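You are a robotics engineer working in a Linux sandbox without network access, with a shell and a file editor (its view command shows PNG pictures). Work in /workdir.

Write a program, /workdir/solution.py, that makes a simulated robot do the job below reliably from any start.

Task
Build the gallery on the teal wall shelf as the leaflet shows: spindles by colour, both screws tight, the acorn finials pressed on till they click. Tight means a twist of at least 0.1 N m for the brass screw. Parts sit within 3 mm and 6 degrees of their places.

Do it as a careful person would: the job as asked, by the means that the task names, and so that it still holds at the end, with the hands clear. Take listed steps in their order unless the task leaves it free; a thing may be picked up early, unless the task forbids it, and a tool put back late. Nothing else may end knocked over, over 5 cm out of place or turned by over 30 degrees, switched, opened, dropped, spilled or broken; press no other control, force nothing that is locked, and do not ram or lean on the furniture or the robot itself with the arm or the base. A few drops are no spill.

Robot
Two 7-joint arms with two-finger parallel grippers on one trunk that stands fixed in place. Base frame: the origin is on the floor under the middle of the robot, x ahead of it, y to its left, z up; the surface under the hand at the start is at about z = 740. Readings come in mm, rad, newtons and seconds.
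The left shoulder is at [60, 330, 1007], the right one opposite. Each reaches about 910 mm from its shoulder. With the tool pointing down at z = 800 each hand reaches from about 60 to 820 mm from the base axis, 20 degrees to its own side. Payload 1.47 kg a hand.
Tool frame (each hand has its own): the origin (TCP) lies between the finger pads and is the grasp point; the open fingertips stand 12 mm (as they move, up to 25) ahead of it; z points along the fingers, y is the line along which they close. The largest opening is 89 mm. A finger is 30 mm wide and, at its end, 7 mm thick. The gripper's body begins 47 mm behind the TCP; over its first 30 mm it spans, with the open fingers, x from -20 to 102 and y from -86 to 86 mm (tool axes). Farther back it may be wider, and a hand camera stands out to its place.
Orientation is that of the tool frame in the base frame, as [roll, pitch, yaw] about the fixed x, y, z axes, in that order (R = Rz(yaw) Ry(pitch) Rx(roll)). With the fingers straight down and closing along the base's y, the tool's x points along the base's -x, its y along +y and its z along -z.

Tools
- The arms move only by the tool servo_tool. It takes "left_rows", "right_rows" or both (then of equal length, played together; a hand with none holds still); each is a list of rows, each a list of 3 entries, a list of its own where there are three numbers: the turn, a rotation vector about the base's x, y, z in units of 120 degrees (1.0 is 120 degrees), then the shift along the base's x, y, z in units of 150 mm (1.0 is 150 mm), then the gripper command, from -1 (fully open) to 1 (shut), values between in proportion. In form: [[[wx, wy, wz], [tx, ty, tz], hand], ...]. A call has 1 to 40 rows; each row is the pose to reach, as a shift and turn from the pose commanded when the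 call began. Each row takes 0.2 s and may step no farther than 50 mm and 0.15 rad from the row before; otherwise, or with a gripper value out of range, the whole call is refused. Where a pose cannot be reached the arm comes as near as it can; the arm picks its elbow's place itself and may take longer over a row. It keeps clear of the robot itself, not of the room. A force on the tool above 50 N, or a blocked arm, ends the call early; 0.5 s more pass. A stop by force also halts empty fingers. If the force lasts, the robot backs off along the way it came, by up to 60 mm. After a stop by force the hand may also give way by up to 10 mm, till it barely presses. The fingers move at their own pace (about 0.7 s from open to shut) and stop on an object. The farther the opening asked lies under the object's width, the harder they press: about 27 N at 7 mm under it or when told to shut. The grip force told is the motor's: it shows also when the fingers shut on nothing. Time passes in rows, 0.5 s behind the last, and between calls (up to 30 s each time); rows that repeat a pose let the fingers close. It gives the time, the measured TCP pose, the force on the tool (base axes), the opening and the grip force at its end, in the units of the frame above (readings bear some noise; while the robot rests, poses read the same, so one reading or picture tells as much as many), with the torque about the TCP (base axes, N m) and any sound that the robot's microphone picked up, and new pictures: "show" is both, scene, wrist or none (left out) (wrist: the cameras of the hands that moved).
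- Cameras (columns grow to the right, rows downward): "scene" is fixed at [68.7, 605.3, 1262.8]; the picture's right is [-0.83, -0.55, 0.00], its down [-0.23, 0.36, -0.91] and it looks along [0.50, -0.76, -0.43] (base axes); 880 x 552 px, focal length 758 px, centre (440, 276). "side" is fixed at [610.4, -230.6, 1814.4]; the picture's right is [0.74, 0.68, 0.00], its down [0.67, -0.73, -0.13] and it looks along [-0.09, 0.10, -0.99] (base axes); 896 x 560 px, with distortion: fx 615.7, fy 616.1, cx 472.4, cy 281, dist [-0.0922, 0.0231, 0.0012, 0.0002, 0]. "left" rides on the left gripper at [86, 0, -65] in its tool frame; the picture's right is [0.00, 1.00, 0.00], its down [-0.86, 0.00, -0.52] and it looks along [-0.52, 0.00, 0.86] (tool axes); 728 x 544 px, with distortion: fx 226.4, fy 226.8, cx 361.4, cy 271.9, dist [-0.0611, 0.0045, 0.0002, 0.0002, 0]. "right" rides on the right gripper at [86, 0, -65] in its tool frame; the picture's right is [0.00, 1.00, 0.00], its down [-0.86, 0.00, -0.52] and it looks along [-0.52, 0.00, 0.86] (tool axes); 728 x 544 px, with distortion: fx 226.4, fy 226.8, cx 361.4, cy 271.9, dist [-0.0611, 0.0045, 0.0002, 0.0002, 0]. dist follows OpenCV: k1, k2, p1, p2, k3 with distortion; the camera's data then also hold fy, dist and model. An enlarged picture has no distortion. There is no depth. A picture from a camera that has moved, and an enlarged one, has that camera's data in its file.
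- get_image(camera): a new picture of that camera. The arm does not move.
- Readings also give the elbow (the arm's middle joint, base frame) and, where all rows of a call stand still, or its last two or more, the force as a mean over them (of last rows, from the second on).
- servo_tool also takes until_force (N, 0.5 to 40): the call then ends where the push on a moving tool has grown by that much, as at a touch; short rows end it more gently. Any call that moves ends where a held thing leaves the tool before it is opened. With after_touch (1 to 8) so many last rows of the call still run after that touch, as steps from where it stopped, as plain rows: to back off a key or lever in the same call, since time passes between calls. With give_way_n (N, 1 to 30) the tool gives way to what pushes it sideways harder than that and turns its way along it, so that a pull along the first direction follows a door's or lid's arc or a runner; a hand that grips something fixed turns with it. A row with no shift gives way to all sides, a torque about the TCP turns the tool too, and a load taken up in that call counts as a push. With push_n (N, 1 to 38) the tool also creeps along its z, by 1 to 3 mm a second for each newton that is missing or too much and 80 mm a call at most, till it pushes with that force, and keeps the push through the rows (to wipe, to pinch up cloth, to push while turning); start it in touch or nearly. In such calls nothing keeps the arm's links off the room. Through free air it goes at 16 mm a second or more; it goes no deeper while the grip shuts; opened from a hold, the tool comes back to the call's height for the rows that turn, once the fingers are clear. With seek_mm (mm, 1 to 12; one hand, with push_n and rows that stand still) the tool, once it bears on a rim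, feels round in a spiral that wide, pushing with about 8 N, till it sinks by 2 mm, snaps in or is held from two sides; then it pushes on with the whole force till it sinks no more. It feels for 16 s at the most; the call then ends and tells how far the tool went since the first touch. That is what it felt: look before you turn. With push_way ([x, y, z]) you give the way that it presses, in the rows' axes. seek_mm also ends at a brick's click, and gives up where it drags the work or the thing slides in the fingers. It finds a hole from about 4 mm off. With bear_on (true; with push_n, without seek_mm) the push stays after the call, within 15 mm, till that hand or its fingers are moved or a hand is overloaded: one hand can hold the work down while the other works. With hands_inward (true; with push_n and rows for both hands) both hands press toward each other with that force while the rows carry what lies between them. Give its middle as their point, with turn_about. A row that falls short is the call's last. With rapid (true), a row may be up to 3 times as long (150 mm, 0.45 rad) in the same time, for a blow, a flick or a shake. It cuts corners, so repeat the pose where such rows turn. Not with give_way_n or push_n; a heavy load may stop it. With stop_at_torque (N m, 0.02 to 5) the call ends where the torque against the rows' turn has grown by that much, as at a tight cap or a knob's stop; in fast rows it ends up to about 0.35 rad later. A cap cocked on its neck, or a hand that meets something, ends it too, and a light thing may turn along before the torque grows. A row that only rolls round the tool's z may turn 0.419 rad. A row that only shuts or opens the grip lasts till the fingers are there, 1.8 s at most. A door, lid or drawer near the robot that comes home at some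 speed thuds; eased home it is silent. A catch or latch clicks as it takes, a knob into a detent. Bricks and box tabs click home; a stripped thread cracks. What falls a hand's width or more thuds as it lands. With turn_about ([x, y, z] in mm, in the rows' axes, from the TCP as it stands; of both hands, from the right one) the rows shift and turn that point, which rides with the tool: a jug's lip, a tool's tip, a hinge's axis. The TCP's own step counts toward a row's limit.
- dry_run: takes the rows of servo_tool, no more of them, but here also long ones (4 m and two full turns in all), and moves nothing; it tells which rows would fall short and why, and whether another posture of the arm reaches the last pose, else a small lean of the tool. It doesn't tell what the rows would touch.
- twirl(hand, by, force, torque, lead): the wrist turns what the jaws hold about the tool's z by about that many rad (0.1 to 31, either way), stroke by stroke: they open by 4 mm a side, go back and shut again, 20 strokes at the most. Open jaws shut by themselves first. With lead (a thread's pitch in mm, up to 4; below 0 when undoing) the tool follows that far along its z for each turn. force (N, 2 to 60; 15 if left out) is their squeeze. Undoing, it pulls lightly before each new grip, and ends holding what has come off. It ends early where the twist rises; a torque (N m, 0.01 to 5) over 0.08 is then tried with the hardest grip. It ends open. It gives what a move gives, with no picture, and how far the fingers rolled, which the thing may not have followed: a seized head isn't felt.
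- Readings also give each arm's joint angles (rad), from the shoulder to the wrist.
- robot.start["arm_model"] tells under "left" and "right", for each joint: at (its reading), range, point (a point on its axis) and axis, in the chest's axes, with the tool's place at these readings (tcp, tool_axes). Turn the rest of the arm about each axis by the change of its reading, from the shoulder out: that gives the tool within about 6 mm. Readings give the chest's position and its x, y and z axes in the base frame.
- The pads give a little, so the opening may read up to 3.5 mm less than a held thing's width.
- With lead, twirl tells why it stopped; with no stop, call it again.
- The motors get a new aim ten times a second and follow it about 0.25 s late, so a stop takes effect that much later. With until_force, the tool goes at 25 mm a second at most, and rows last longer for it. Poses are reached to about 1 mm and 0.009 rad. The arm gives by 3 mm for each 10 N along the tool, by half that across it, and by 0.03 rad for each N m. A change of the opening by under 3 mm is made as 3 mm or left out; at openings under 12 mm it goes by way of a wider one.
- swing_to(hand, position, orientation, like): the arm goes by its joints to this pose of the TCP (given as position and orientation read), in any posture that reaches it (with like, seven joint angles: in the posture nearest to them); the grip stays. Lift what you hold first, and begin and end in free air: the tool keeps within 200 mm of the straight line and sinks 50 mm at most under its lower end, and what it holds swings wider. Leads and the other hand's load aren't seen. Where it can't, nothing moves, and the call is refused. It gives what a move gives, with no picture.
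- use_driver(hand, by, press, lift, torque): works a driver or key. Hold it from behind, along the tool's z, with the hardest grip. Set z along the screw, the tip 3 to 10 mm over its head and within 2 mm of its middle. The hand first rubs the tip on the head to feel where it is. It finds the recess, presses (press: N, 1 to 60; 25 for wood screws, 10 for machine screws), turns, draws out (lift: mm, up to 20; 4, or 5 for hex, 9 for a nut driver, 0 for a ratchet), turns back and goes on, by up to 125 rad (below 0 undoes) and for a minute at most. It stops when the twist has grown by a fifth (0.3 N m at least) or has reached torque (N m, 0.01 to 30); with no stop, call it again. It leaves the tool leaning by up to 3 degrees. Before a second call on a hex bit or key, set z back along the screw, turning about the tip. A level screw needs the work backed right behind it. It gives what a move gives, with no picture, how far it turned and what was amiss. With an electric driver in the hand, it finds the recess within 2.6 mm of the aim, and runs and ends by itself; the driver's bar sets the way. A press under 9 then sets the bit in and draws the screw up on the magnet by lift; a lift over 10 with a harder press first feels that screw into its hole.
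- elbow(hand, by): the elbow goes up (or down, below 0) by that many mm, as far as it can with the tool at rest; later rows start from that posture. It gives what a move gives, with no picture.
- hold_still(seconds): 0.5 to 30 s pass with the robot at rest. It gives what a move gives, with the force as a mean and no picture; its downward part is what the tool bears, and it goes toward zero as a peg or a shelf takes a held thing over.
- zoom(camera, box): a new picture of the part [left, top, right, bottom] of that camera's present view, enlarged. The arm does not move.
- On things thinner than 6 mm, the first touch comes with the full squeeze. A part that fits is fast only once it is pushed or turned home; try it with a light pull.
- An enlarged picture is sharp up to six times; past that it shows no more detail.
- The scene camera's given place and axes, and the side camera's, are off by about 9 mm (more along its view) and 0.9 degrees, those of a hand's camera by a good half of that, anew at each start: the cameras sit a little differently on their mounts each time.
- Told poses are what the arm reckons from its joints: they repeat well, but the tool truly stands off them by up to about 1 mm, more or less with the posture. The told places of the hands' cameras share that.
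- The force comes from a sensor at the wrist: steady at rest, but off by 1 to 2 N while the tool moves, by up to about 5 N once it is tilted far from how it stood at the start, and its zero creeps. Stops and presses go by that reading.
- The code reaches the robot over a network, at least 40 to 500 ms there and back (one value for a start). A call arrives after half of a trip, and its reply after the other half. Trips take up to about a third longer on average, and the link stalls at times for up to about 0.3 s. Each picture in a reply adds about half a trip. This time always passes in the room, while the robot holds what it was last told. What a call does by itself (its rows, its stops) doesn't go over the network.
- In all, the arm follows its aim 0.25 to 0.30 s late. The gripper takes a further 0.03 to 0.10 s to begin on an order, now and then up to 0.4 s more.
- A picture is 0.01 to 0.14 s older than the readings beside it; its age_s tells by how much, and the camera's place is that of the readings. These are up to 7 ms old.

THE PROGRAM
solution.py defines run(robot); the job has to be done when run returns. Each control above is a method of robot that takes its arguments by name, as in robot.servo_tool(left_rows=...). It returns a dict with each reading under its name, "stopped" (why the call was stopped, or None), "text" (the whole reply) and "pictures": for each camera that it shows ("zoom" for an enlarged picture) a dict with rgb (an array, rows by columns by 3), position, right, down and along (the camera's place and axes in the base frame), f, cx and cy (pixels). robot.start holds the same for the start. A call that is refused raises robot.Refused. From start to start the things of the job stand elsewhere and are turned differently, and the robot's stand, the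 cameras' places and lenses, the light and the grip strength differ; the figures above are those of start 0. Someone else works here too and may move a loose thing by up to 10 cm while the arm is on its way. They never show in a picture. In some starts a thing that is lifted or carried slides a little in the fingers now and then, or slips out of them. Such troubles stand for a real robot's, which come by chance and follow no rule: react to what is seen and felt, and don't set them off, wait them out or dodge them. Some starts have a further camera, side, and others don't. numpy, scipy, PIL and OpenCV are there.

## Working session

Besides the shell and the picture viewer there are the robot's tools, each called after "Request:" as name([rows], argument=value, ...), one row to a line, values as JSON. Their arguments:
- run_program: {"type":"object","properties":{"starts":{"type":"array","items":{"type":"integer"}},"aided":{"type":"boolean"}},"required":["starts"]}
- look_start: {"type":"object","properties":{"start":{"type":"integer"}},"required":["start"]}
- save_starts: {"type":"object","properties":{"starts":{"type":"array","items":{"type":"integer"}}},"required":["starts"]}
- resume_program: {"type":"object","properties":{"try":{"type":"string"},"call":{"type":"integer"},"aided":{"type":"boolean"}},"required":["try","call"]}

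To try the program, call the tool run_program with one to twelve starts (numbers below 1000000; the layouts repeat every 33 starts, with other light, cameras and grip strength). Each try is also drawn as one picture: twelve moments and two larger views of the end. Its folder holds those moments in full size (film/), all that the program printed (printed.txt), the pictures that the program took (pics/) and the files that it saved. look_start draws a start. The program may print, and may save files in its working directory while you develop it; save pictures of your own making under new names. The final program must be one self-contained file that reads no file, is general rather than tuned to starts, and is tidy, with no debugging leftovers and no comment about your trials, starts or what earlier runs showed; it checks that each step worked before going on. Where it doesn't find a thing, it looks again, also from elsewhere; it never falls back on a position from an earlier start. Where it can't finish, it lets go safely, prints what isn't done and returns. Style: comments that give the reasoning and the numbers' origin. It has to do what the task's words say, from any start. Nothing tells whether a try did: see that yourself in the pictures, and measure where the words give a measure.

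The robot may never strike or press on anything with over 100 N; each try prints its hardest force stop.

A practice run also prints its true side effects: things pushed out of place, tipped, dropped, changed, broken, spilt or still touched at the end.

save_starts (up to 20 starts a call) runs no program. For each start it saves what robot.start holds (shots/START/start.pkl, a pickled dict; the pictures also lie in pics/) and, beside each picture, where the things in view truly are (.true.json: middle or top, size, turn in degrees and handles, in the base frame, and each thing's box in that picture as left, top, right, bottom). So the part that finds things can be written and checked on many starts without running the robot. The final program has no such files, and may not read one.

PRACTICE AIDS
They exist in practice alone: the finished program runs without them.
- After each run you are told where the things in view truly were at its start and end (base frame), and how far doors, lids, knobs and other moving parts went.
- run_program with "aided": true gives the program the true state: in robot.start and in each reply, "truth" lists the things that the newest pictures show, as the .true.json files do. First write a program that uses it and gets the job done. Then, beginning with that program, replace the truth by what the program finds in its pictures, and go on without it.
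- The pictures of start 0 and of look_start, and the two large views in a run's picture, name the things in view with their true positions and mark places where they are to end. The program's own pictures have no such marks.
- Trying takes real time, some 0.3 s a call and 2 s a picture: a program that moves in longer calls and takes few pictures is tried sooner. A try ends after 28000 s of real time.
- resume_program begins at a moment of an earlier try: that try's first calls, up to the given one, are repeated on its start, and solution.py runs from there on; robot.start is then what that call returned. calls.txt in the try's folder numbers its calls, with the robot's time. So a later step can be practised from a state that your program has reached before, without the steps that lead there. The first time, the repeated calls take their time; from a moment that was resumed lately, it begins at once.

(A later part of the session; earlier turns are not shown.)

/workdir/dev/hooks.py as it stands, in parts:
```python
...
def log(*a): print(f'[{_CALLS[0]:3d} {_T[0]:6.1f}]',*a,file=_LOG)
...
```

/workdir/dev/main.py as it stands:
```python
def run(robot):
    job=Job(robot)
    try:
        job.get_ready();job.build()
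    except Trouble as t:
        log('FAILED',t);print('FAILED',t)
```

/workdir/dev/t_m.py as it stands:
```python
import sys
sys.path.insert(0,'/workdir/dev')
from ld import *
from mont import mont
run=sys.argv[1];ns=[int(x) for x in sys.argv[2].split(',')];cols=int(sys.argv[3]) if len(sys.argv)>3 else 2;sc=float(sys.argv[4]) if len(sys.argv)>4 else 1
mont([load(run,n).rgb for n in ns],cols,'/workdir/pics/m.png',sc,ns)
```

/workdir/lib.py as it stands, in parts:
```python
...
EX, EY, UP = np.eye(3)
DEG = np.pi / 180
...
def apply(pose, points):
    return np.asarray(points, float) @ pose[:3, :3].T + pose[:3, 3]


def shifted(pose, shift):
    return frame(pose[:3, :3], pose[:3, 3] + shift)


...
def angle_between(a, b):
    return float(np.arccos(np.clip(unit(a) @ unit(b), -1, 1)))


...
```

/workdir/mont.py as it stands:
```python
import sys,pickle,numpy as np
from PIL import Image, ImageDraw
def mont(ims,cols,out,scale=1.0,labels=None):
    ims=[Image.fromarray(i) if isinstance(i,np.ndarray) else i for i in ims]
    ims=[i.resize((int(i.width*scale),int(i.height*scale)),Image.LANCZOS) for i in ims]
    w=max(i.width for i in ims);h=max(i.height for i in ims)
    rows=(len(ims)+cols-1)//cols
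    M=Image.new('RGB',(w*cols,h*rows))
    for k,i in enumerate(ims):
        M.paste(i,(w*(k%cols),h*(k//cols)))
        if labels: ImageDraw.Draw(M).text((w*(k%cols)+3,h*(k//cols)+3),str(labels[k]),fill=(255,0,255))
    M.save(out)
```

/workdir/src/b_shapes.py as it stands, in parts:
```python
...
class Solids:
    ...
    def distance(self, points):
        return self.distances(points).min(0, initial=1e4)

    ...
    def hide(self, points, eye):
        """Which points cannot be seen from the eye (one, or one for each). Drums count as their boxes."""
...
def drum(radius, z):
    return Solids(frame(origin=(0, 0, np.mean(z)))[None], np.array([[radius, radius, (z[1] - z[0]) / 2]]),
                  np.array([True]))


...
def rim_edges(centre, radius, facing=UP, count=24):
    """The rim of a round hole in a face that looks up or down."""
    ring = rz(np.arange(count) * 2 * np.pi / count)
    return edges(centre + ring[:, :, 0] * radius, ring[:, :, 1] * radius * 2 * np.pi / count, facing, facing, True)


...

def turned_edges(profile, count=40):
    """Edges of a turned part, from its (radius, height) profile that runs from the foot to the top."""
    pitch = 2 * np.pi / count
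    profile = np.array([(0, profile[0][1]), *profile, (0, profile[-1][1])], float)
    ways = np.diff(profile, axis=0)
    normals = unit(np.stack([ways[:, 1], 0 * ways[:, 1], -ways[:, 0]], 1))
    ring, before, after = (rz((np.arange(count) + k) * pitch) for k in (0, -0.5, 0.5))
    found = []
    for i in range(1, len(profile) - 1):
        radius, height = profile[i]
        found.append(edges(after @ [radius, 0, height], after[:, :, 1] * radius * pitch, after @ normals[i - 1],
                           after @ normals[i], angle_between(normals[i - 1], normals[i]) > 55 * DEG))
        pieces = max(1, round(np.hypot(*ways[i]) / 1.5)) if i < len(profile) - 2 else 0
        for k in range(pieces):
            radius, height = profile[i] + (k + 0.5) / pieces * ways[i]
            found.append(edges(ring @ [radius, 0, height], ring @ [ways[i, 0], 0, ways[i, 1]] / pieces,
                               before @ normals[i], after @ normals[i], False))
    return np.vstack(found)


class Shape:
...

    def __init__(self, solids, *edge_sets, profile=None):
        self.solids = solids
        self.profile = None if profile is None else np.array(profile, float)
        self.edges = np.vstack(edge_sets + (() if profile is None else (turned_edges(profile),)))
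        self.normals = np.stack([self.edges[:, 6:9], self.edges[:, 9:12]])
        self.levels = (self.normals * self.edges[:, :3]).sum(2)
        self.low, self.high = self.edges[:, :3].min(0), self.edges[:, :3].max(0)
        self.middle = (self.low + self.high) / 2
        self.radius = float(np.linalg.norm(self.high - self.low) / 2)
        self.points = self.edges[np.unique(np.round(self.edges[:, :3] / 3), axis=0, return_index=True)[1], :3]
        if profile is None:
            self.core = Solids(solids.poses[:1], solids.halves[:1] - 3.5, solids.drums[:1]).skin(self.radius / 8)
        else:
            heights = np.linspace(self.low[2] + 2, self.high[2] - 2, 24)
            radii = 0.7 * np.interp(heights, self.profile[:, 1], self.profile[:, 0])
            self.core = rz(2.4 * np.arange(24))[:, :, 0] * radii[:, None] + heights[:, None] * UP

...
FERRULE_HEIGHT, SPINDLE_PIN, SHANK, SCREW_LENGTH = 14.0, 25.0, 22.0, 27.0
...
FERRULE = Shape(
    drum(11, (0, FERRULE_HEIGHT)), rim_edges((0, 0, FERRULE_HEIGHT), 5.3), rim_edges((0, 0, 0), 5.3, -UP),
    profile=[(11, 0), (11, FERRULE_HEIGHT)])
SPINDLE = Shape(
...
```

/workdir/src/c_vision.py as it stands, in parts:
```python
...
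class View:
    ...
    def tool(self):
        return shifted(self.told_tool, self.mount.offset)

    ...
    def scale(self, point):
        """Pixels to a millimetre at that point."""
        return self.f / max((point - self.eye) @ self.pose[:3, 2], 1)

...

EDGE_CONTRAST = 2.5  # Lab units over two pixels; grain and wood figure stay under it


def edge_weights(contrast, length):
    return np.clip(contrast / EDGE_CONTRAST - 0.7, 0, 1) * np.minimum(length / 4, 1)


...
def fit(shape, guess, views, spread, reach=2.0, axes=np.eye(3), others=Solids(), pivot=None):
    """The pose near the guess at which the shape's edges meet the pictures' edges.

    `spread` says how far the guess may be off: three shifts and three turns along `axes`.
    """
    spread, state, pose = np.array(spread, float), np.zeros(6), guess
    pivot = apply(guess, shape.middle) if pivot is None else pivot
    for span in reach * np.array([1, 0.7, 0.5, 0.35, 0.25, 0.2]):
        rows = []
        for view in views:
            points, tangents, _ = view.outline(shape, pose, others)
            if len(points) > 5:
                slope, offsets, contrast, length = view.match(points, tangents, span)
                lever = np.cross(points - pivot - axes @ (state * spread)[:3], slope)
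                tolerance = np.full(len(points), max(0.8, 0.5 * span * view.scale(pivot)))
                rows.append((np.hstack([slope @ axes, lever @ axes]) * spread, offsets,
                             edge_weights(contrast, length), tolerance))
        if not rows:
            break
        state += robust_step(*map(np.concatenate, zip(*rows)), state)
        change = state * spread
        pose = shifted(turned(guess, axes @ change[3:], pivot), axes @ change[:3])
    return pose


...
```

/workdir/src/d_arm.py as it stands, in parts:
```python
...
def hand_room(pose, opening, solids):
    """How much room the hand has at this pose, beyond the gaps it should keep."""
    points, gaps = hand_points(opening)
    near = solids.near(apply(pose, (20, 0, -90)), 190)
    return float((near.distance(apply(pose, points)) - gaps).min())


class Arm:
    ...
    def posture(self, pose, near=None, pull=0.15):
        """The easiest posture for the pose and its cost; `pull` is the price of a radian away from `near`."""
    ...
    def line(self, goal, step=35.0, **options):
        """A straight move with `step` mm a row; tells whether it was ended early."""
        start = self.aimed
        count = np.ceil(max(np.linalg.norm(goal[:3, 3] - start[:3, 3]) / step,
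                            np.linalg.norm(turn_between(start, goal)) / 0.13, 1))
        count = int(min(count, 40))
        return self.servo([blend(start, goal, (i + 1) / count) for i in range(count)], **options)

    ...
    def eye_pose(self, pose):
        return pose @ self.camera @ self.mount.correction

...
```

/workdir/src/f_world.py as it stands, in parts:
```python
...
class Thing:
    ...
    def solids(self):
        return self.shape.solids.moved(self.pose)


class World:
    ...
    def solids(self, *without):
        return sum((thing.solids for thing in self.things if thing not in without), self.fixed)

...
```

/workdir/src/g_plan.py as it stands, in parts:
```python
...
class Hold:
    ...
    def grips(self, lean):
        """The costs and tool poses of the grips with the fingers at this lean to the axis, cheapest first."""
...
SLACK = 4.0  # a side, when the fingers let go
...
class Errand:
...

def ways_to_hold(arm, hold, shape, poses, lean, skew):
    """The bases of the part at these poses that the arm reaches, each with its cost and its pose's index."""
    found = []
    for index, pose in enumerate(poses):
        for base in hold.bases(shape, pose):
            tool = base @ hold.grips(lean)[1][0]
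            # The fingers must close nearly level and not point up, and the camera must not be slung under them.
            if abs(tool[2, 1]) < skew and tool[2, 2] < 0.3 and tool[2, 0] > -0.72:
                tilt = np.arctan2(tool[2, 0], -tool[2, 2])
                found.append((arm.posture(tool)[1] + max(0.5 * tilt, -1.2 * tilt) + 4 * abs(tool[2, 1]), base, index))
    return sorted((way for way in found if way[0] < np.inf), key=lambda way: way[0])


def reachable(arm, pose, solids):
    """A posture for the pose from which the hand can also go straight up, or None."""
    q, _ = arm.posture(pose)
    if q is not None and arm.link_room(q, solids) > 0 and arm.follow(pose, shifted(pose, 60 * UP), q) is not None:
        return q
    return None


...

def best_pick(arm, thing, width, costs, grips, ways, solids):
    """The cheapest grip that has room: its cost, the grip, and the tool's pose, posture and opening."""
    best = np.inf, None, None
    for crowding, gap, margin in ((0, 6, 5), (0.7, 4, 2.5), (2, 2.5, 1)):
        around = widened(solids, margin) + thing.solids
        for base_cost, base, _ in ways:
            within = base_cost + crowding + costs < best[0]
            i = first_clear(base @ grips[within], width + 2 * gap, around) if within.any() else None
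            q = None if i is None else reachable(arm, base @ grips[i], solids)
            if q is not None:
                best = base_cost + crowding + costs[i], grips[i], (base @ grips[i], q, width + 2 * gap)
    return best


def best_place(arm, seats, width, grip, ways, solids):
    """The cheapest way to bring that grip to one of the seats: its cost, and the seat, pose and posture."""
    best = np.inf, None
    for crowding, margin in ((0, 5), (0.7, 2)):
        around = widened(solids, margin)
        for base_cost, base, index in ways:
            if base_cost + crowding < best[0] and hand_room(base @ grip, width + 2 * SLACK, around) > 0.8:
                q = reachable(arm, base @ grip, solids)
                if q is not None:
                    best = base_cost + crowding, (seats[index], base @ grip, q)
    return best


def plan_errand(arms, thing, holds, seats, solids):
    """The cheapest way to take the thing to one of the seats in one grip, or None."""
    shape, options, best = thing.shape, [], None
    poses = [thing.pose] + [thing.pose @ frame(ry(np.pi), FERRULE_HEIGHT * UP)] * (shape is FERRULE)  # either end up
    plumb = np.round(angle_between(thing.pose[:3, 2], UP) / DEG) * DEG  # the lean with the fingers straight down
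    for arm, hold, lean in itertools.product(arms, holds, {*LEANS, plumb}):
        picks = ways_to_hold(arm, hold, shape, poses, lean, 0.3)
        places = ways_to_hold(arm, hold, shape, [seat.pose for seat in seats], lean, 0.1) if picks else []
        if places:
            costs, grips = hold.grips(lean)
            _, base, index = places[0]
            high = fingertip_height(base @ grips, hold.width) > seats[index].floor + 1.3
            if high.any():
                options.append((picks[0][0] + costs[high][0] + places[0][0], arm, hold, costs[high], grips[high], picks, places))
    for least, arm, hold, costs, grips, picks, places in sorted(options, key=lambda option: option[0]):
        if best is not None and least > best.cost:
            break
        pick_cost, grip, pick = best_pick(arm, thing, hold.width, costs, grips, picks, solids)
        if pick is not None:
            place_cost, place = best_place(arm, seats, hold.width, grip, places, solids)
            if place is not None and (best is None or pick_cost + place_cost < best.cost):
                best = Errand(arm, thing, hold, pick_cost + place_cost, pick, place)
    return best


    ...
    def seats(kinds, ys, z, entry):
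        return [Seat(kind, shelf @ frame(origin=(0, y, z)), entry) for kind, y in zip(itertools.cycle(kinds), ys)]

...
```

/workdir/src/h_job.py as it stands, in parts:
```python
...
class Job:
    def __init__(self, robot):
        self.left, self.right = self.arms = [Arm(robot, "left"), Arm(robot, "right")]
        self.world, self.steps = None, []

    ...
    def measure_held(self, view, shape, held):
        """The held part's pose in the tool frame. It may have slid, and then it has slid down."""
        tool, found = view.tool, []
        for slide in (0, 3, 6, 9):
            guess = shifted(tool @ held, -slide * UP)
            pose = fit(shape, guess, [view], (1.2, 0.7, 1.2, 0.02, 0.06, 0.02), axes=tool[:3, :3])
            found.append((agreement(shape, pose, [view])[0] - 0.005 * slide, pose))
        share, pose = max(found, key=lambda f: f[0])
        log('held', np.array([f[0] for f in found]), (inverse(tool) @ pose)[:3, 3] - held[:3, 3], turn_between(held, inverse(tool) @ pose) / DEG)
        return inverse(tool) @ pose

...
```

```bash
cd /workdir && python3 - <<'EOF'
s=open('src/b_shapes.py').read()
s=s.replace('''def turned_edges(profile, count=40):
    """Edges of a turned part, from its (radius, height) profile that runs from the foot to the top."""''','''def turned_edges(profile, crease, count=40):
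    """Edges of a turned part, from its (radius, height) profile that runs from the foot to the top.

    A bend of the profile by more than `crease` shows as a line.
    """''')
s=s.replace("angle_between(normals[i - 1], normals[i]) > 55 * DEG))","angle_between(normals[i - 1], normals[i]) > crease))")
s=s.replace("def __init__(self, solids, *edge_sets, profile=None):","def __init__(self, solids, *edge_sets, profile=None, crease=55 * DEG):").replace("(turned_edges(profile),)","(turned_edges(profile, crease),)")
s=s.replace('''    drum(11, (0, FERRULE_HEIGHT)), rim_edges((0, 0, FERRULE_HEIGHT), 5.3), rim_edges((0, 0, 0), 5.3, -UP),
    profile=[(11, 0), (11, FERRULE_HEIGHT)])''','''    drum(11, (0, FERRULE_HEIGHT)), rim_edges((0, 0, FERRULE_HEIGHT - 1), 5), rim_edges((0, 0, 1), 5, -UP),
    profile=[(10.5, 0), (11, 0.5), (11, FERRULE_HEIGHT - 0.5), (10.5, FERRULE_HEIGHT)], crease=40 * DEG)''')
open('src/b_shapes.py','w').write(s)
s=open('src/c_vision.py').read()
s=s.replace('''                rows.append((np.hstack([slope @ axes, lever @ axes]) * spread, offsets,
                             edge_weights(contrast, length), tolerance))''','''                weights = edge_weights(contrast, length) / (1 + (MODEL_ERROR * view.scale(pivot)) ** 2)
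                rows.append((np.hstack([slope @ axes, lever @ axes]) * spread, offsets, weights, tolerance))''')
s=s.replace('''grain and wood figure stay under it
''','''grain and wood figure stay under it
MODEL_ERROR = 0.25  # how far a piece of edge may lie off its model, however sharp the picture
''')
open('src/c_vision.py','w').write(s)
s=open('src/g_plan.py').read()
s=s.replace('''def best_pick(''','''def hidden_share(arm, tool, shape, pose, solids):
    """How much of the part other things hide from the camera while the hand is just above this pose."""
    core = apply(pose, shape.core)
    return float(solids.hide(core[solids.distance(core) > 0], arm.eye_pose(tool)[:3, 3] + 5 * UP).mean())


def best_pick(''')
s=s.replace('''            if q is not None:
                best = base_cost + crowding + costs[i], grips[i], (base @ grips[i], q, width + 2 * gap)
''','''            if q is not None:
                pose = base @ grips[i]
                cost = base_cost + crowding + costs[i] + 2 * hidden_share(arm, pose, thing.shape, thing.pose, solids)
                best = min(best, (cost, grips[i], (pose, q, width + 2 * gap)), key=lambda option: option[0])
''')
s=s.replace('''            if base_cost + crowding < best[0] and hand_room(base @ grip, width + 2 * SLACK, around) > 0.8:
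                q = reachable(arm, base @ grip, solids)
                if q is not None:
                    best = base_cost + crowding, (seats[index], base @ grip, q)
''','''            seat, pose = seats[index], base @ grip
            if base_cost + crowding < best[0] and hand_room(pose, width + 2 * SLACK, around) > 0.8:
                q, lift = reachable(arm, pose, solids), (seat.entry + 3) * UP
                hidden = hidden_share(arm, shifted(pose, lift), seat.kind.shape, shifted(seat.pose, lift), solids)
                if q is not None and base_cost + crowding + 5 * hidden < best[0]:
                    best = base_cost + crowding + 5 * hidden, (seat, pose, q)
''')
s=s.replace("def ways_to_hold(arm, hold, shape, poses, lean, skew):","def ways_to_hold(arm, hold, shape, poses, lean, skew, near=None):")
s=s.replace("found.append((arm.posture(tool)[1] + max(0.5 * tilt, -1.2 * tilt) + 4 * abs(tool[2, 1]), base, index))","cost = arm.posture(tool, near, pull=0.06)[1] + max(0.5 * tilt, -1.2 * tilt) + 4 * abs(tool[2, 1])\n                found.append((cost, base, index))")
s=s.replace("poses, lean, 0.3)","poses, lean, 0.3, arm.joints)")
open('src/g_plan.py','w').write(s)
s=open('src/h_job.py').read()
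s=s.replace("(1.2, 0.7, 1.2, 0.02, 0.06, 0.02)","(0.8, 0.8, 0.8, 0.02, 0.03, 0.02)")
s=s.replace("for slide in (0, 3, 6, 9):","for slide in (0, 2, 4, 6, 8):")
open('src/h_job.py','w').write(s)
EOF
python3 build.py dev/hooks.py dev/main.py; cat > dev/lg.sh <<'EOF'
#!/bin/bash
# lg.sh RUN FROMCALL [TOCALL] [all]
awk -v a=${2:-0} -v b=${3:-99999} '{s=substr($0,2);n=s+0; if(substr($0,1,1)!="["||(n>=a&&n<=b))print}' /workdir/runs/$1/log.txt | sed 's/ q \[[^]]*\]//; s/np.float64//g; s/  */ /g; s/\[ /[/g; s/\(\.[0-9][0-9]\)[0-9][0-9]*/\1/g' | if [ -z "$4" ]; then grep -v -E "servo_tool [0-9]+ p.*\] *$|swing_to.*\] *$| view [0-9]"; else cat; fi | cut -c1-${W:-220}
EOF
chmod +x dev/lg.sh
```

```text
(no output)
```

Request:
run_program(starts=[9,14], aided=true)

```text
start 9: the program ran to its end; ended at 500 s after 276 calls; force stops 0; side effects: none; picture: runs/011_start9/film.png
truly, at the start (base frame, mm): china ferrule middle [444.0, -336.0, 752.0], turned 37.0 degrees; blue spindle middle [515.0, 367.0, 796.0], turned -90.0 degrees; china ferrule middle [534.0, -298.0, 756.0], turned -140.0 degrees; orange spindle middle [585.0, 397.0, 796.0], turned -90.0 degrees; china ferrule middle [673.0, -191.0, 756.0], turned 130.0 degrees; yellow spindle middle [515.0, 422.0, 796.0], turned -90.0 degrees; china ferrule middle [556.0, 63.0, 756.0], turned 77.0 degrees; orange spindle middle [515.0, 312.0, 796.0], turned -90.0 degrees; china ferrule middle [514.0, -15.0, 756.0], turned 134.0 degrees; blue spindle middle [585.0, 342.0, 796.0], turned -90.0 degrees; oak gallery rail middle [473.0, 86.0, 757.0], turned -90.0 degrees; square post middle [553.0, 459.0, 791.0], turned 13.0 degrees; square post middle [632.0, 288.0, 791.0], turned -136.0 degrees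; brass screw middle [764.0, -161.0, 744.0], turned -157.0 degrees; acorn finial middle [605.0, -263.0, 763.0], turned -90.0 degrees; brass screw middle [620.0, -198.0, 762.0], turned -90.0 degrees
truly, at the end (base frame, mm): china ferrule middle [609.0, 28.0, 773.0], turned 72.0 degrees; blue spindle middle [515.0, 367.0, 796.0], turned -90.0 degrees; china ferrule middle [610.0, -15.0, 773.0], turned -74.0 degrees; orange spindle middle [585.0, 397.0, 796.0], turned -90.0 degrees; china ferrule middle [610.0, 72.0, 773.0], turned -1.0 degrees; yellow spindle middle [515.0, 422.0, 796.0], turned -90.0 degrees; china ferrule middle [610.0, 161.0, 773.0], turned 5.0 degrees; orange spindle middle [625.0, 137.0, 786.0], turned 144.0 degrees; china ferrule middle [605.0, 111.0, 778.0], turned -157.0 degrees; blue spindle middle [610.0, 160.0, 800.0], turned -11.0 degrees; oak gallery rail middle [473.0, 86.0, 757.0], turned -90.0 degrees; square post middle [610.0, 208.0, 796.0], turned -90.0 degrees; square post middle [609.0, -63.0, 796.0], turned 179.0 degrees; brass screw middle [764.0, -161.0, 744.0], turned -157.0 degrees; acorn finial middle [605.0, -263.0, 763.0], turned -90.0 degrees; brass screw middle [620.0, -198.0, 762.0], turned -90.0 degrees
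FAILED the fingers met something at the blue spindle

start 14: the program ran to its end; ended at 628 s after 337 calls; force stops 0; side effects: none; picture: runs/011_start14/film.png
truly, at the start (base frame, mm): china ferrule middle [434.0, -418.0, 756.0], turned 138.0 degrees; blue spindle middle [515.0, 217.0, 796.0], turned -90.0 degrees; china ferrule middle [514.0, -389.0, 756.0], turned -10.0 degrees; orange spindle middle [585.0, 247.0, 796.0], turned -90.0 degrees; china ferrule middle [430.0, -150.0, 756.0], turned -123.0 degrees; yellow spindle middle [515.0, 272.0, 796.0], turned -90.0 degrees; china ferrule middle [462.0, -516.0, 747.0], turned 132.0 degrees; orange spindle middle [515.0, 162.0, 796.0], turned -90.0 degrees; china ferrule middle [421.0, -281.0, 756.0], turned 65.0 degrees; blue spindle middle [585.0, 192.0, 796.0], turned -90.0 degrees; oak gallery rail middle [491.0, -37.0, 757.0], turned 95.0 degrees; square post middle [619.0, 310.0, 791.0], turned 140.0 degrees; square post middle [765.0, -125.0, 782.0], turned 156.0 degrees; brass screw middle [546.0, -313.0, 753.0], turned -118.0 degrees; acorn finial middle [543.0, -449.0, 759.0], turned -173.0 degrees; brass screw middle [651.0, -385.0, 753.0], turned 18.0 degrees
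truly, at the end (base frame, mm): china ferrule middle [610.0, -78.0, 773.0], turned 95.0 degrees; blue spindle middle [610.0, 9.0, 800.0], turned 127.0 degrees; china ferrule middle [609.0, -166.0, 773.0], turned 81.0 degrees; orange spindle middle [610.0, -35.0, 800.0], turned -61.0 degrees; china ferrule middle [610.0, 8.0, 773.0], turned 147.0 degrees; yellow spindle middle [610.0, -78.0, 800.0], turned 136.0 degrees; china ferrule middle [610.0, -123.0, 773.0], turned -54.0 degrees; orange spindle middle [610.0, -123.0, 800.0], turned 110.0 degrees; china ferrule middle [610.0, -35.0, 773.0], turned 159.0 degrees; blue spindle middle [585.0, 192.0, 796.0], turned -90.0 degrees; oak gallery rail middle [491.0, -37.0, 757.0], turned 95.0 degrees; square post middle [610.0, 56.0, 796.0], turned 180.0 degrees; square post middle [609.0, -213.0, 796.0], turned 180.0 degrees; brass screw middle [546.0, -313.0, 753.0], turned -118.0 degrees; acorn finial middle [543.0, -449.0, 759.0], turned -173.0 degrees; brass screw middle [651.0, -385.0, 753.0], turned 18.0 degrees
FAILED the blue spindle is not where it was
```

```bash
cd /workdir; W=150 dev/lg.sh 011_start9 95 | grep -v -E "residual|CHECKP|plan " 
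```

```text
the left tool went since the first touch: [0.0, -0.8, -13.6]
chest position: [-0.0, 0.0, 1007.0]
chest axes: [[1.0, 0.0, 0.0], [0.0, 1.0, 0.0], [0.0, 0.0, 1.0]]
stopped in row 3 (left hand): it sank and bears again, or is held from two sides; the commanded pose is now the measured one
[98 177.5] inspect ferrule [556.52 61.88 757.05] [-0. 0. 1.] [1. 153.25 0.75] moved [-0. 0.92 0.01]
[101 182.1] approach [556.52 61.84 756.81] [0. 0. 1.] ((0.99), (175.44)) 0.24
[102 184.4] l servo_tool 3 {'until_force': 4} p [556.5 62. 779.4] yaw -18 tilt 0 w 34.0 0.1 F [-0.1 -0.4 0.1] T [0.04 -0.02 0.01] 
[106 189.7] held [0.95 0.94 0.77 0.29 0.27] [0.3 -0.01 0.28] [0.2 0.12 0. ]
[106 189.7] seat ((0.99), (67.07)) [0.52 -0.37 -0.26] [0. 0.04 0.08]
[108 191.5] held [0.95 0.94 0.46 0.45 0.42] [-0.14 0.54 -0.29] [-0.04 0.07 0.01]
[108 191.5] seat ((1.0), (42.63)) [0.2 -0.27 0.01] [0.01 0.04 -0.13]
[110 194.3] l servo_tool 3 {'until_force': 5} p [609.3 158. 796.4] yaw -90 tilt 0 w 22.0 23.6 F [-1.3 0.6 3. ] T [-0.02 0.02 -0.01] 
[110 194.3] INSERTED ferrule [0.2 -0.57 -0.22] [-1.3 0.6 3. ]
[116 202.5] inspect ferrule [514.58 -16.49 757.06] [0. 0. 1.] [1. 168.43 0.86] moved [0.36 -0.57 0.01]
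[119 209.5] approach [514.55 -16.26 756.9 ] [0. -0. 1.] ((1.0), (173.56)) 0.29
[120 211.7] l servo_tool 3 {'until_force': 4} p [514.7 -16.2 779.5] yaw -171 tilt 0 w 34.0 0.0 F [0. -0.1 0.5] T [-0.01 0. 0. ] 
[124 216.3] held [0.95 0.94 0.22 0.23 0.18] [-0.48 0.67 0.12] [0.02 0.07 0.03]
[124 216.3] seat ((1.0), (80.53)) [0.37 -0.56 -0.13] [-0. 0.01 0.08]
[126 218.2] held [0.97 0.96 0.33 0.43 0.38] [0.19 0.13 -0.04] [-0.04 -0.07 0.03]
[126 218.2] seat ((1.0), (46.02)) [0.49 -0.64 -0.01] [-0.05 0.02 -0.17]
[128 221.2] l servo_tool 3 {'until_force': 5} p [609. 113.3 796. ] yaw -105 tilt -0 w 22.0 24.0 F [-0.2 0.2 0.8] T [-0.04 -0.06 0. ] stopped in row 3 
[128 221.2] INSERTED ferrule [-0.24 -0.2 -0.4 ] [-0.2 0.2 0.8]
[137 234.5] inspect ferrule [535.14 -299.29 757.08] [-0. 0. 1.] [1. 109.77 0.89] moved [-0.12 0.78 0.05]
[140 241.0] approach [535.04 -299.13 757.08] [0. -0.01 1. ] ((0.98), (173.97)) 0.24
[141 243.1] r servo_tool 3 {'until_force': 4} p [535.1 -300.3 779.9] yaw 23 tilt 0 w 34.4 0.1 F [0. 0.2 0. ] T [-0.03 -0.01 0.01] 
[147 250.8] held [0.94 0.26 0.27 0.21 0.27] [-1.72 1.46 0.05] [-0.05 0.25 -0.05]
[147 250.8] seat ((1.0), (68.48)) [0.92 -0.13 -0.2 ] [0.1 0.09 0.49]
[149 252.7] held [0.96 0.95 0.51 0.46 0.39] [0.2 -0.28 0.27] [0.05 0.08 -0.05]
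[149 252.7] seat ((0.95), (46.35)) [0.83 0.06 -0.02] [0.01 0.02 0.65]
[151 255.4] r servo_tool 3 {'until_force': 5} p [608.3 -15.6 796.9] yaw 90 tilt 0 w 22.0 23.6 F [0.1 0.3 1.9] T [-0.05 -0.02 0.01] 
[151 255.4] INSERTED ferrule [0.37 0.1 -0.34] [0.1 0.3 1.9]
[159 263.6] inspect ferrule [673.75 -191.73 757.08] [0. 0. 1.] [1. 101.6 0.92] moved [-0.07 0.12 0.05]
[162 272.3] approach [673.4 -191.84 756.88] [-0. 0.01 1. ] ((0.99), (180.50)) 0.42
[163 274.5] r servo_tool 3 {'until_force': 4} p [673.9 -192. 779.7] yaw 114 tilt -0 w 34.0 0.1 F [0.1 0.1 0.1] T [-0.02 0. 0.01] 
[169 282.3] held [0.92 0.91 0.32 0.26 0.21] [0.38 -0.01 -0.02] [0.05 0.26 -0.06]
[169 282.3] seat ((1.0), (96.12)) [0.68 -0.04 -0.08] [-0.04 0.01 1.22]
[171 284.4] held [0.94 0.93 0.44 0.43 0.43] [-0.51 -0.38 -0.23] [-0.01 0.16 -0.08]
[171 284.4] seat ((0.99), (83.78)) [0.5 -0.19 0.05] [-0.35 0.16 1.56]
[173 287.4] r servo_tool 3 {'until_force': 5} p [610.1 27.1 799.4] yaw 120 tilt -0 w 22.0 24.4 F [-0.2 0.1 0.4] T [-0.05 -0.04 0.01] stopped in row 3 
[173 287.4] INSERTED ferrule [1.13 0.58 3.25] [-0.2 0.1 0.4]
[175 305.4] r servo_tool 3 {'push_n': 10, 'seek_mm': 3, 'push_way': [0, 0, -1]} p [608.9 26.3 794.9] yaw 119 tilt -0 w 22.0 23.6 F [-0.5 -3.6 9.8] T [
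[175 305.4] SEEK [-0.09 -0.19 -1.25] 0.06, 0.97, -1.47]
right_elbow: [274.1, -200.0, 1168.1]
right joints allow a turn about the tool's z of: [5.06, -1.74]
the right tool went since the first touch: [-1.2, -0.6, -4.2]
chest position: [-0.2, -0.1, 1007.0]
chest axes: [[1.0, 0.0, 0.00], [0.0, 1.0, 0.00], [-0.00, -0.00, 1.0]]
[177 308.4] TROUBLE the right hand did not arrive: out of reach
[184 319.2] inspect ferrule [609.14 25.83 774.04] [-0. -0. 1.] [1. 148.28 0.87] moved [1.03 -0.78 0.01]
[187 324.7] approach [609.13 25.81 773.75] [0. 0. 1.] ((1.0), (145.53)) 0.29
[188 326.9] l servo_tool 3 {'until_force': 4} p [608.7 25.8 796. ] yaw -104 tilt -0 w 34.0 0.0 F [-0.1 0.4 0.6] T [-0.06 -0.01 0. ] 
[192 335.1] held [0.91 0.9 0.29 0.23 0.22] [-0.16 -0.25 -0.27] [0.34 -0.24 -0.01]
[192 335.1] seat ((0.58), (94.30)) [-1.01 -0.49 0.02] [0.25 -0.03 -4.68]
[194 337.0] held [0.92 0.92 0.91 0.28 0.25] [0.62 -0.11 0.23] [0.13 -0.02 0.04]
[194 337.0] seat ((0.67), (38.09)) [1.47 -0.25 0.12] [0.22 0.05 -2.8 ]
[196 340.0] l servo_tool 3 {'until_force': 5} p [610.1 70.1 796.4] yaw 120 tilt -0 w 22.0 24.4 F [-0.7 0.9 2.6] T [-0.08 0.04 -0.01] 
[196 340.0] INSERTED ferrule [0.09 -0.03 -0.46] [-0.7 0.9 2.6]
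[205 353.5] inspect ferrule [443.65 -336.93 753.5 ] [0.02 -0.61 0.79] [1. 165.54 0.86] moved [-0.86 0.3 0.49]
[208 361.1] approach [443.7 -336.51 753.15] [0.03 -0.62 0.78] ((1.0), (163.81)) 0.59
[209 363.8] r servo_tool 5 {'until_force': 4} p [444.3 -350.2 771.9] yaw 92 tilt 37 w 34.0 0.1 F [-0.7 0.4 0.5] T [-0.12 -0.1 -0.12] 
[215 371.5] held [0.88 0.87 0.43 0.33 0.27] [-0.26 -1.24 1.23] [-0.95 -0.7 -0.03]
[215 371.5] seat ((1.0), (95.66)) [0.97 -0.16 -0.01] [0.28 0.02 -4.38]
[217 373.4] held [0.93 0.92 0.46 0.39 0.36] [-0.11 0.87 -0.01] [-0.32 -0.03 -0.05]
[217 373.4] seat ((0.99), (68.67)) [1.17 -0.21 0.07] [0.24 0.04 -4.02]
[219 376.2] r servo_tool 3 {'until_force': 5} p [609.4 27.6 797.8] yaw 120 tilt -1 w 22.0 23.7 F [-1.1 -0.3 2.3] T [-0.07 -0.01 0.01] 
[219 376.2] INSERTED ferrule [-0.19 -0.1 -0.64] [-1.1 -0.3 2.3]
[228 389.1] inspect blue spindle [585.83 340.45 795.59] [-0. 0. 1.] [0.96 140.89 0.44] moved [0.2 0.52 0.05]
[231 393.3] approach [585.61 340.62 796.98] [0. 0. 1.] ((0.95), (178.04)) 1.47
[232 397.3] l servo_tool 9 {'until_force': 4} p [585.5 341. 809.4] yaw 30 tilt 0 w 30.0 0.1 F [-0.3 -0.1 0. ] T [0. -0.04 0. ] 
[238 405.7] held [0.78 0.84 0.56 0.45 0.36] [-0.07 -0.98 2.26] [-0.43 0.25 -0.03]
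[238 405.7] seat ((0.96), (99.87)) [2.56 -0.79 0.12] [0.01 -0.04 0.01]
[240 407.6] held [0.87 0.62 0.33 0.28 0.27] [-0.52 0.47 -0.86] [0.04 0.12 -0.02]
[240 407.6] seat ((0.92), (47.80)) [2.6 -0.41 0.05] [0. 0.07 0.01]
[242 411.7] l servo_tool 10 {'until_force': 5} p [610.7 158.5 822.4] yaw 105 tilt -0 w 17.6 24.5 F [-0.1 -0.6 0.8] T [-0.1 0. 0. ] stopped in row 9 (l
[242 411.7] INSERTED blue spindle [-0.27 -0.85 7.11] [-0.1 -0.6 0.8]
[244 430.1] l servo_tool 3 {'push_n': 10, 'seek_mm': 3, 'push_way': [0, 0, -1]} p [611.5 158.5 809.8] yaw 105 tilt -0 w 17.6 23.7 F [-0.6 1.5 6.4] T [
[244 430.1] SEEK [0.74 -0.73 -5.49] 0.02, 2.23, 0.00, 1.27, 0.14]
right_elbow: [27.9, -285.0, 1299.1]
left joints allow a turn about the tool's z of: [5.76, -1.39]
the left tool went since the first touch: [0.2, -0.9, -3.4]
chest position: [-0.1, 0.0, 1007.0]
chest axes: [[1.0, 0.0, 0.00], [0.0, 1.0, 0.0], [-0.00, 0.0, 1.0]]
[246 433.4] TROUBLE the left hand did not arrive: out of reach
[250 438.6] inspect orange spindle [515.67 310.78 795.56] [0. -0. 1.] [1. 166.82 0.62] moved [0.54 -0.06 0.04]
[253 446.6] approach [515.46 310.57 797. ] [0.01 0. 1. ] ((0.98), (189.98)) 1.56
[254 450.7] l servo_tool 9 {'until_force': 4} p [515.4 310.8 809.5] yaw 41 tilt -0 w 30.0 0.0 F [-0.3 -0.2 0.4] T [0.01 -0.03 0. ] 
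[260 459.7] held [0.74 0.83 0.58 0.38 0.47] [-0.64 0.98 2.01] [-0.15 0.44 0.04]
[260 459.7] seat ((0.83), (140.36)) [2.04 -0.09 -0.09] [0.09 0.16 0. ]
[262 461.6] held [0.64 0.5 0.42 0.43 0.43] [-1.97 -0.95 -0.27] [0.26 -2.15 0.07]
[262 461.6] seat ((0.78), (117.48)) [2.1 -0.06 -0.2 ] [0.11 0.08 -0.06]
[264 464.6] l servo_tool 10 {'until_force': 5} p [611.4 113.3 837.8] yaw -105 tilt 2 w 17.6 23.9 F [0.1 0. 0.5] T [-0.01 0.02 0. ] stopped in row 4 (l
[264 464.6] INSERTED orange spindle [0.62 -0.32 22.37] [0.1 0. 0.5]
[266 482.4] l servo_tool 3 {'push_n': 10, 'seek_mm': 3, 'push_way': [0, 0, -1]} p [613.4 109.3 831.7] yaw -105 tilt 2 w 17.6 23.9 F [0.2 -1. 7.4] T [-
[266 482.4] SEEK [3.1 -4.64 16.26] .02, 2.23, 0.00, 1.27, 0.14]
right_elbow: [27.9, -285.0, 1299.1]
left joints allow a turn about the tool's z of: [2.09, -5.06]
the left tool went since the first touch: [1.9, -3.8, -5.9]
chest position: [-0.1, 0.0, 1007.0]
chest axes: [[1.0, 0.0, 0.00], [0.0, 1.0, 0.0], [-0.00, 0.0, 1.0]]
[268 485.5] TROUBLE the left hand did not arrive: out of reach
[271 489.7] inspect blue spindle [609.07 158.62 801.53] [-0. 0. 1.] [0.73 106.23 0.95] moved [0.78 0.01 -0. ]
[274 494.7] approach [610.87 158.89 801.04] [-0. 0. 1.] ((0.93), (174.51)) 1.97
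[275 499.1] l servo_tool 9 {'until_force': 4} p [611.7 158.2 820.4] yaw -107 tilt -0 w 30.4 0.1 F [0.4 0.3 1.1] T [-0.05 0.05 0. ] stopped in row 9 (l
[276 500.3] TROUBLE the fingers met something at the blue spindle
[276 500.3] FAILED the fingers met something at the blue spindle
```

```bash
cd /workdir && W=170 dev/lg.sh 011_start9 175 177 all | grep -v "^[a-z]"; W=130 dev/lg.sh 011_start14 205 | grep -v -E "residual|CHECKP|plan |servo_tool|^[a-z]"; grep -E "view" runs/011_start9/log.txt | sed -n '58,72p' | tr '\n' ' '
```

```text
[175 305.4] r servo_tool 3 {'push_n': 10, 'seek_mm': 3, 'push_way': [0, 0, -1]} p [608.9 26.3 794.9] yaw 119 tilt -0 w 22.0 23.6 F [-0.5 -3.6 9.8] T [-0.08 0.17 0.08] ['t
[175 305.4] SEEK [-0.09 -0.19 -1.25] 0.06, 0.97, -1.47]
[176 307.3] r servo_tool 1 p [608.9 26.3 794.7] yaw 119 tilt -0 w 30.0 0.1 F [0.1 0.3 -0.1] T [-0.05 0. 0.01] 
[177 308.4] r servo_tool 2 p [605.6 28.1 813.8] yaw 120 tilt -0 w 30.0 0.1 F [0. 0. -0.4] T [-0.02 0.01 0.01] 
[177 308.4] TROUBLE the right hand did not arrive: out of reach
[177 308.4] CHECKPOINT 177 5 cpu 74
[207 371.3] inspect blue spindle [517.18 216.99 794.84] [-0. 0. 1.] [0.99 140.88 0.83] moved [0.14 0.59 0.08]
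[210 379.0] approach [517.05 216.99 796.49] [0. 0. 1.] ((0.93), (192.34)) 1.67
[217 392.2] held [0.86 0.85 0.63 0.54 0.44] [0.6 0.54 -0.17] [-0.2 -0. -0.01]
[217 392.2] seat ((0.77), (138.39)) [0.14 -1.02 0.02] [0.26 -0.13 -0. ]
[219 394.1] held [0.9 0.85 0.51 0.5 0.48] [-0.01 -0.04 -0.15] [-0.06 0.04 0. ]
[219 394.1] seat ((0.68), (105.47)) [-0.03 -0.98 -0.01] [0.22 -0.09 -0.01]
[221 398.6] INSERTED blue spindle [0.33 0.12 -0.03] [0.7 0.6 0.9]
[227 406.1] inspect orange spindle [587.16 246.82 794.76] [0. 0.01 1. ] [1. 165.19 0.28] moved [-0.49 -0.06 0.01]
[230 413.5] approach [587.55 247.23 795.66] [-0. -0. 1.] ((0.97), (195.93)) 1.45
[237 426.3] held [0.93 0.72 0.64 0.45 0.49] [-1.38 0.79 0.25] [-0.1 -0.87 0.03]
[237 426.3] seat ((0.88), (141.50)) [1.75 0.57 0.05] [0.37 0.01 0.02]
[239 428.2] held [0.95 0.7 0.68 0.5 0.5 ] [-0.15 0.52 0.95] [-0.02 0.2 0.04]
[239 428.2] seat ((0.87), (113.97)) [1.57 0.45 -0. ] [0.26 0.07 0. ]
[241 432.4] INSERTED orange spindle [-0.35 0.46 6.34] [-0.3 1.1 0. ]
[243 436.4] SEEK [-0.36 0.26 -2.75] [2.26, -4.36]
[249 443.5] inspect yellow spindle [517.44 271.88 794.79] [0. 0.01 1. ] [1. 159.05 0.5 ] moved [0.38 -0.39 0.04]
[252 453.9] approach [517.47 272.18 796.27] [0. 0. 1.] ((0.92), (181.38)) 1.59
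[259 465.9] held [0.85 0.65 0.53 0.47 0.5 ] [-1.24 -0.3 0.92] [0.09 -0.66 -0. ]
[259 465.9] seat ((0.92), (131.20)) [1.68 0.2 0.07] [0.31 -0.03 0.02]
[261 467.8] held [0.92 0.68 0.64 0.55 0.56] [-0.09 0.32 0.68] [0.05 0.56 0.04]
[261 467.8] seat ((0.87), (123.13)) [1.41 -0.03 0.06] [0.38 -0. -0. ]
[263 472.0] INSERTED yellow spindle [-0.16 0.34 6.34] [0.3 1.3 0.6]
[265 490.4] SEEK [-0.29 -1.56 -4.35] .36, 0.02, 2.23, 0.01, 1.27, 0.14]
[267 493.6] TROUBLE the left hand did not arrive: out of reach
[274 505.7] inspect yellow spindle [611.28 -78.04 800.8 ] [0. -0. 1.] [1. 153.24 0.86] moved [1.23 -0.04 0.04]
[277 511.1] approach [611.11 -77.92 800.06] [0.01 -0. 1. ] ((0.96), (200.86)) 0.86
[284 524.7] held [0.62 0.35 0.4 0.36 0.33] [-3.02 2.12 -0.76] [-0.81 -3.42 -0.08]
[284 524.7] seat ((0.85), (161.96)) [1.16 -0.03 -0.06] [-0.05 0.04 0.01]
[286 526.6] held [0.64 0.49 0.42 0.5 0.45] [-2.12 -0.23 -0.32] [0.11 -1.8 -0.08]
[286 526.6] seat ((0.78), (133.42)) [1.22 0.13 -0.07] [-0.05 0.01 0.01]
[288 530.5] INSERTED yellow spindle [-0.29 0.25 9.07] [-0.7 0. -0.5]
[290 548.9] SEEK [0.54 -0.37 -2.21] 1.58, 0.00, 0.94, -1.96]
[292 552.1] TROUBLE the right hand did not arrive: out of reach
[296 556.1] inspect yellow spindle [611.09 -77.33 800.76] [-0. 0. 1.] [0.78 114.13 0.69] moved [1.04 0.66 -0.01]
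[299 561.4] approach [612.12 -78.83 801.15] [0. 0. 1.] ((0.94), (182.45)) 1.95
[304 570.2] held [0.74 0.57 0.43 0.38 0.4 ] [-2.63 -0.52 0.59] [1.47 -0.8 0.03]
[304 570.2] seat ((0.95), (151.24)) [2.22 -0.81 -0.02] [-0.13 0. -0.01]
[306 572.1] held [0.78 0.59 0.39 0.41 0.38] [-0.12 0.13 0.64] [-0.08 0.58 0.02]
[306 572.1] seat ((0.94), (136.47)) [2.33 -0.83 0.03] [-0.29 -0.19 -0.03]
[308 576.4] INSERTED yellow spindle [0.19 -0.1 -1.36] [-0.3 -0.4 0.5]
[314 582.9] inspect orange spindle [516.9 162.04 794.79] [-0. 0.01 1. ] [1. 168.51 0.8 ] moved [0.12 0.2 0.05]
[317 591.4] approach [516.94 161.96 795.9 ] [-0. 0.01 1. ] ((0.99), (189.01)) 1.12
[324 605.6] held [0.45 0.47 0.43 0.45 0.5 ] [0.1 -0.37 8.58] [0.14 -0.14 -0.01]
[324 605.6] seat ((0.84), (129.94)) [2.36 -0.78 -0.2 ] [0.38 0.15 -0.05]
[326 607.4] held [0.52 0.53 0.4 0.42 0.41] [2.79 0.34 3.21] [-0.69 2.58 0.03]
[326 607.4] seat ((0.78), (106.81)) [2.3 -0.74 -0.25] [0.21 0.35 0.01]
[328 611.5] INSERTED orange spindle [0.51 0.12 11.66] [-0.1 -0.1 -0.3]
[330 616.3] SEEK [-2.77 -0.92 -13.14] 94, -5.06]
[337 627.4] TROUBLE the blue spindle is not where it was
[337 627.4] FAILED the blue spindle is not where it was
[174  287.4] view 57 right f 1195 [183  319.2] view 58 left f 444 [184  319.2] view 59 left f 1337 [187  324.7] view 60 left f 1345 [192  335.1] view 61 left f 1344 [194  337.0] view 62 left f 1344 [199  342.2] view 63 left f 770 [204  353.5] view 64 right f 443 [205  353.5] view 65 right f 1334 [208  361.1] view 66 right f 1342 [215  371.5] view 67 right f 1345 [217  373.4] view 68 right f 1343 [222  378.4] view 69 right f 814 [227  389.1] view 70 left f 443 [228  389.1] view 71 left f 966 
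```

```bash
cd /workdir && grep -A9 "^\[175" runs/011_start9/log.txt | cut -c150-600 | head -3; grep "^\[2[3-6].*view" runs/011_start9/log.txt | tr '\n' ' '; python3 dev/t_m.py 011_start9 72,73,74,75,80,81 3 0.8
```

```text
.8] T [-0.08  0.17  0.08] q [ 0.53  0.82  0.07  1.34 -0.07  0.98 -1.47]  ['the right tool went since the first touch: [-1.2, -0.6, -4.2]']


[231  393.3] view 72 left f 807 [238  405.7] view 73 left f 580 [240  407.6] view 74 left f 624 [243  411.7] view 75 left f 1222 [249  438.6] view 76 left f 444 [250  438.6] view 77 left f 966 [253  446.6] view 78 left f 805 [260  459.7] view 79 left f 580 [262  461.6] view 80 left f 626 [265  464.6] view 81 left f 1346 
```

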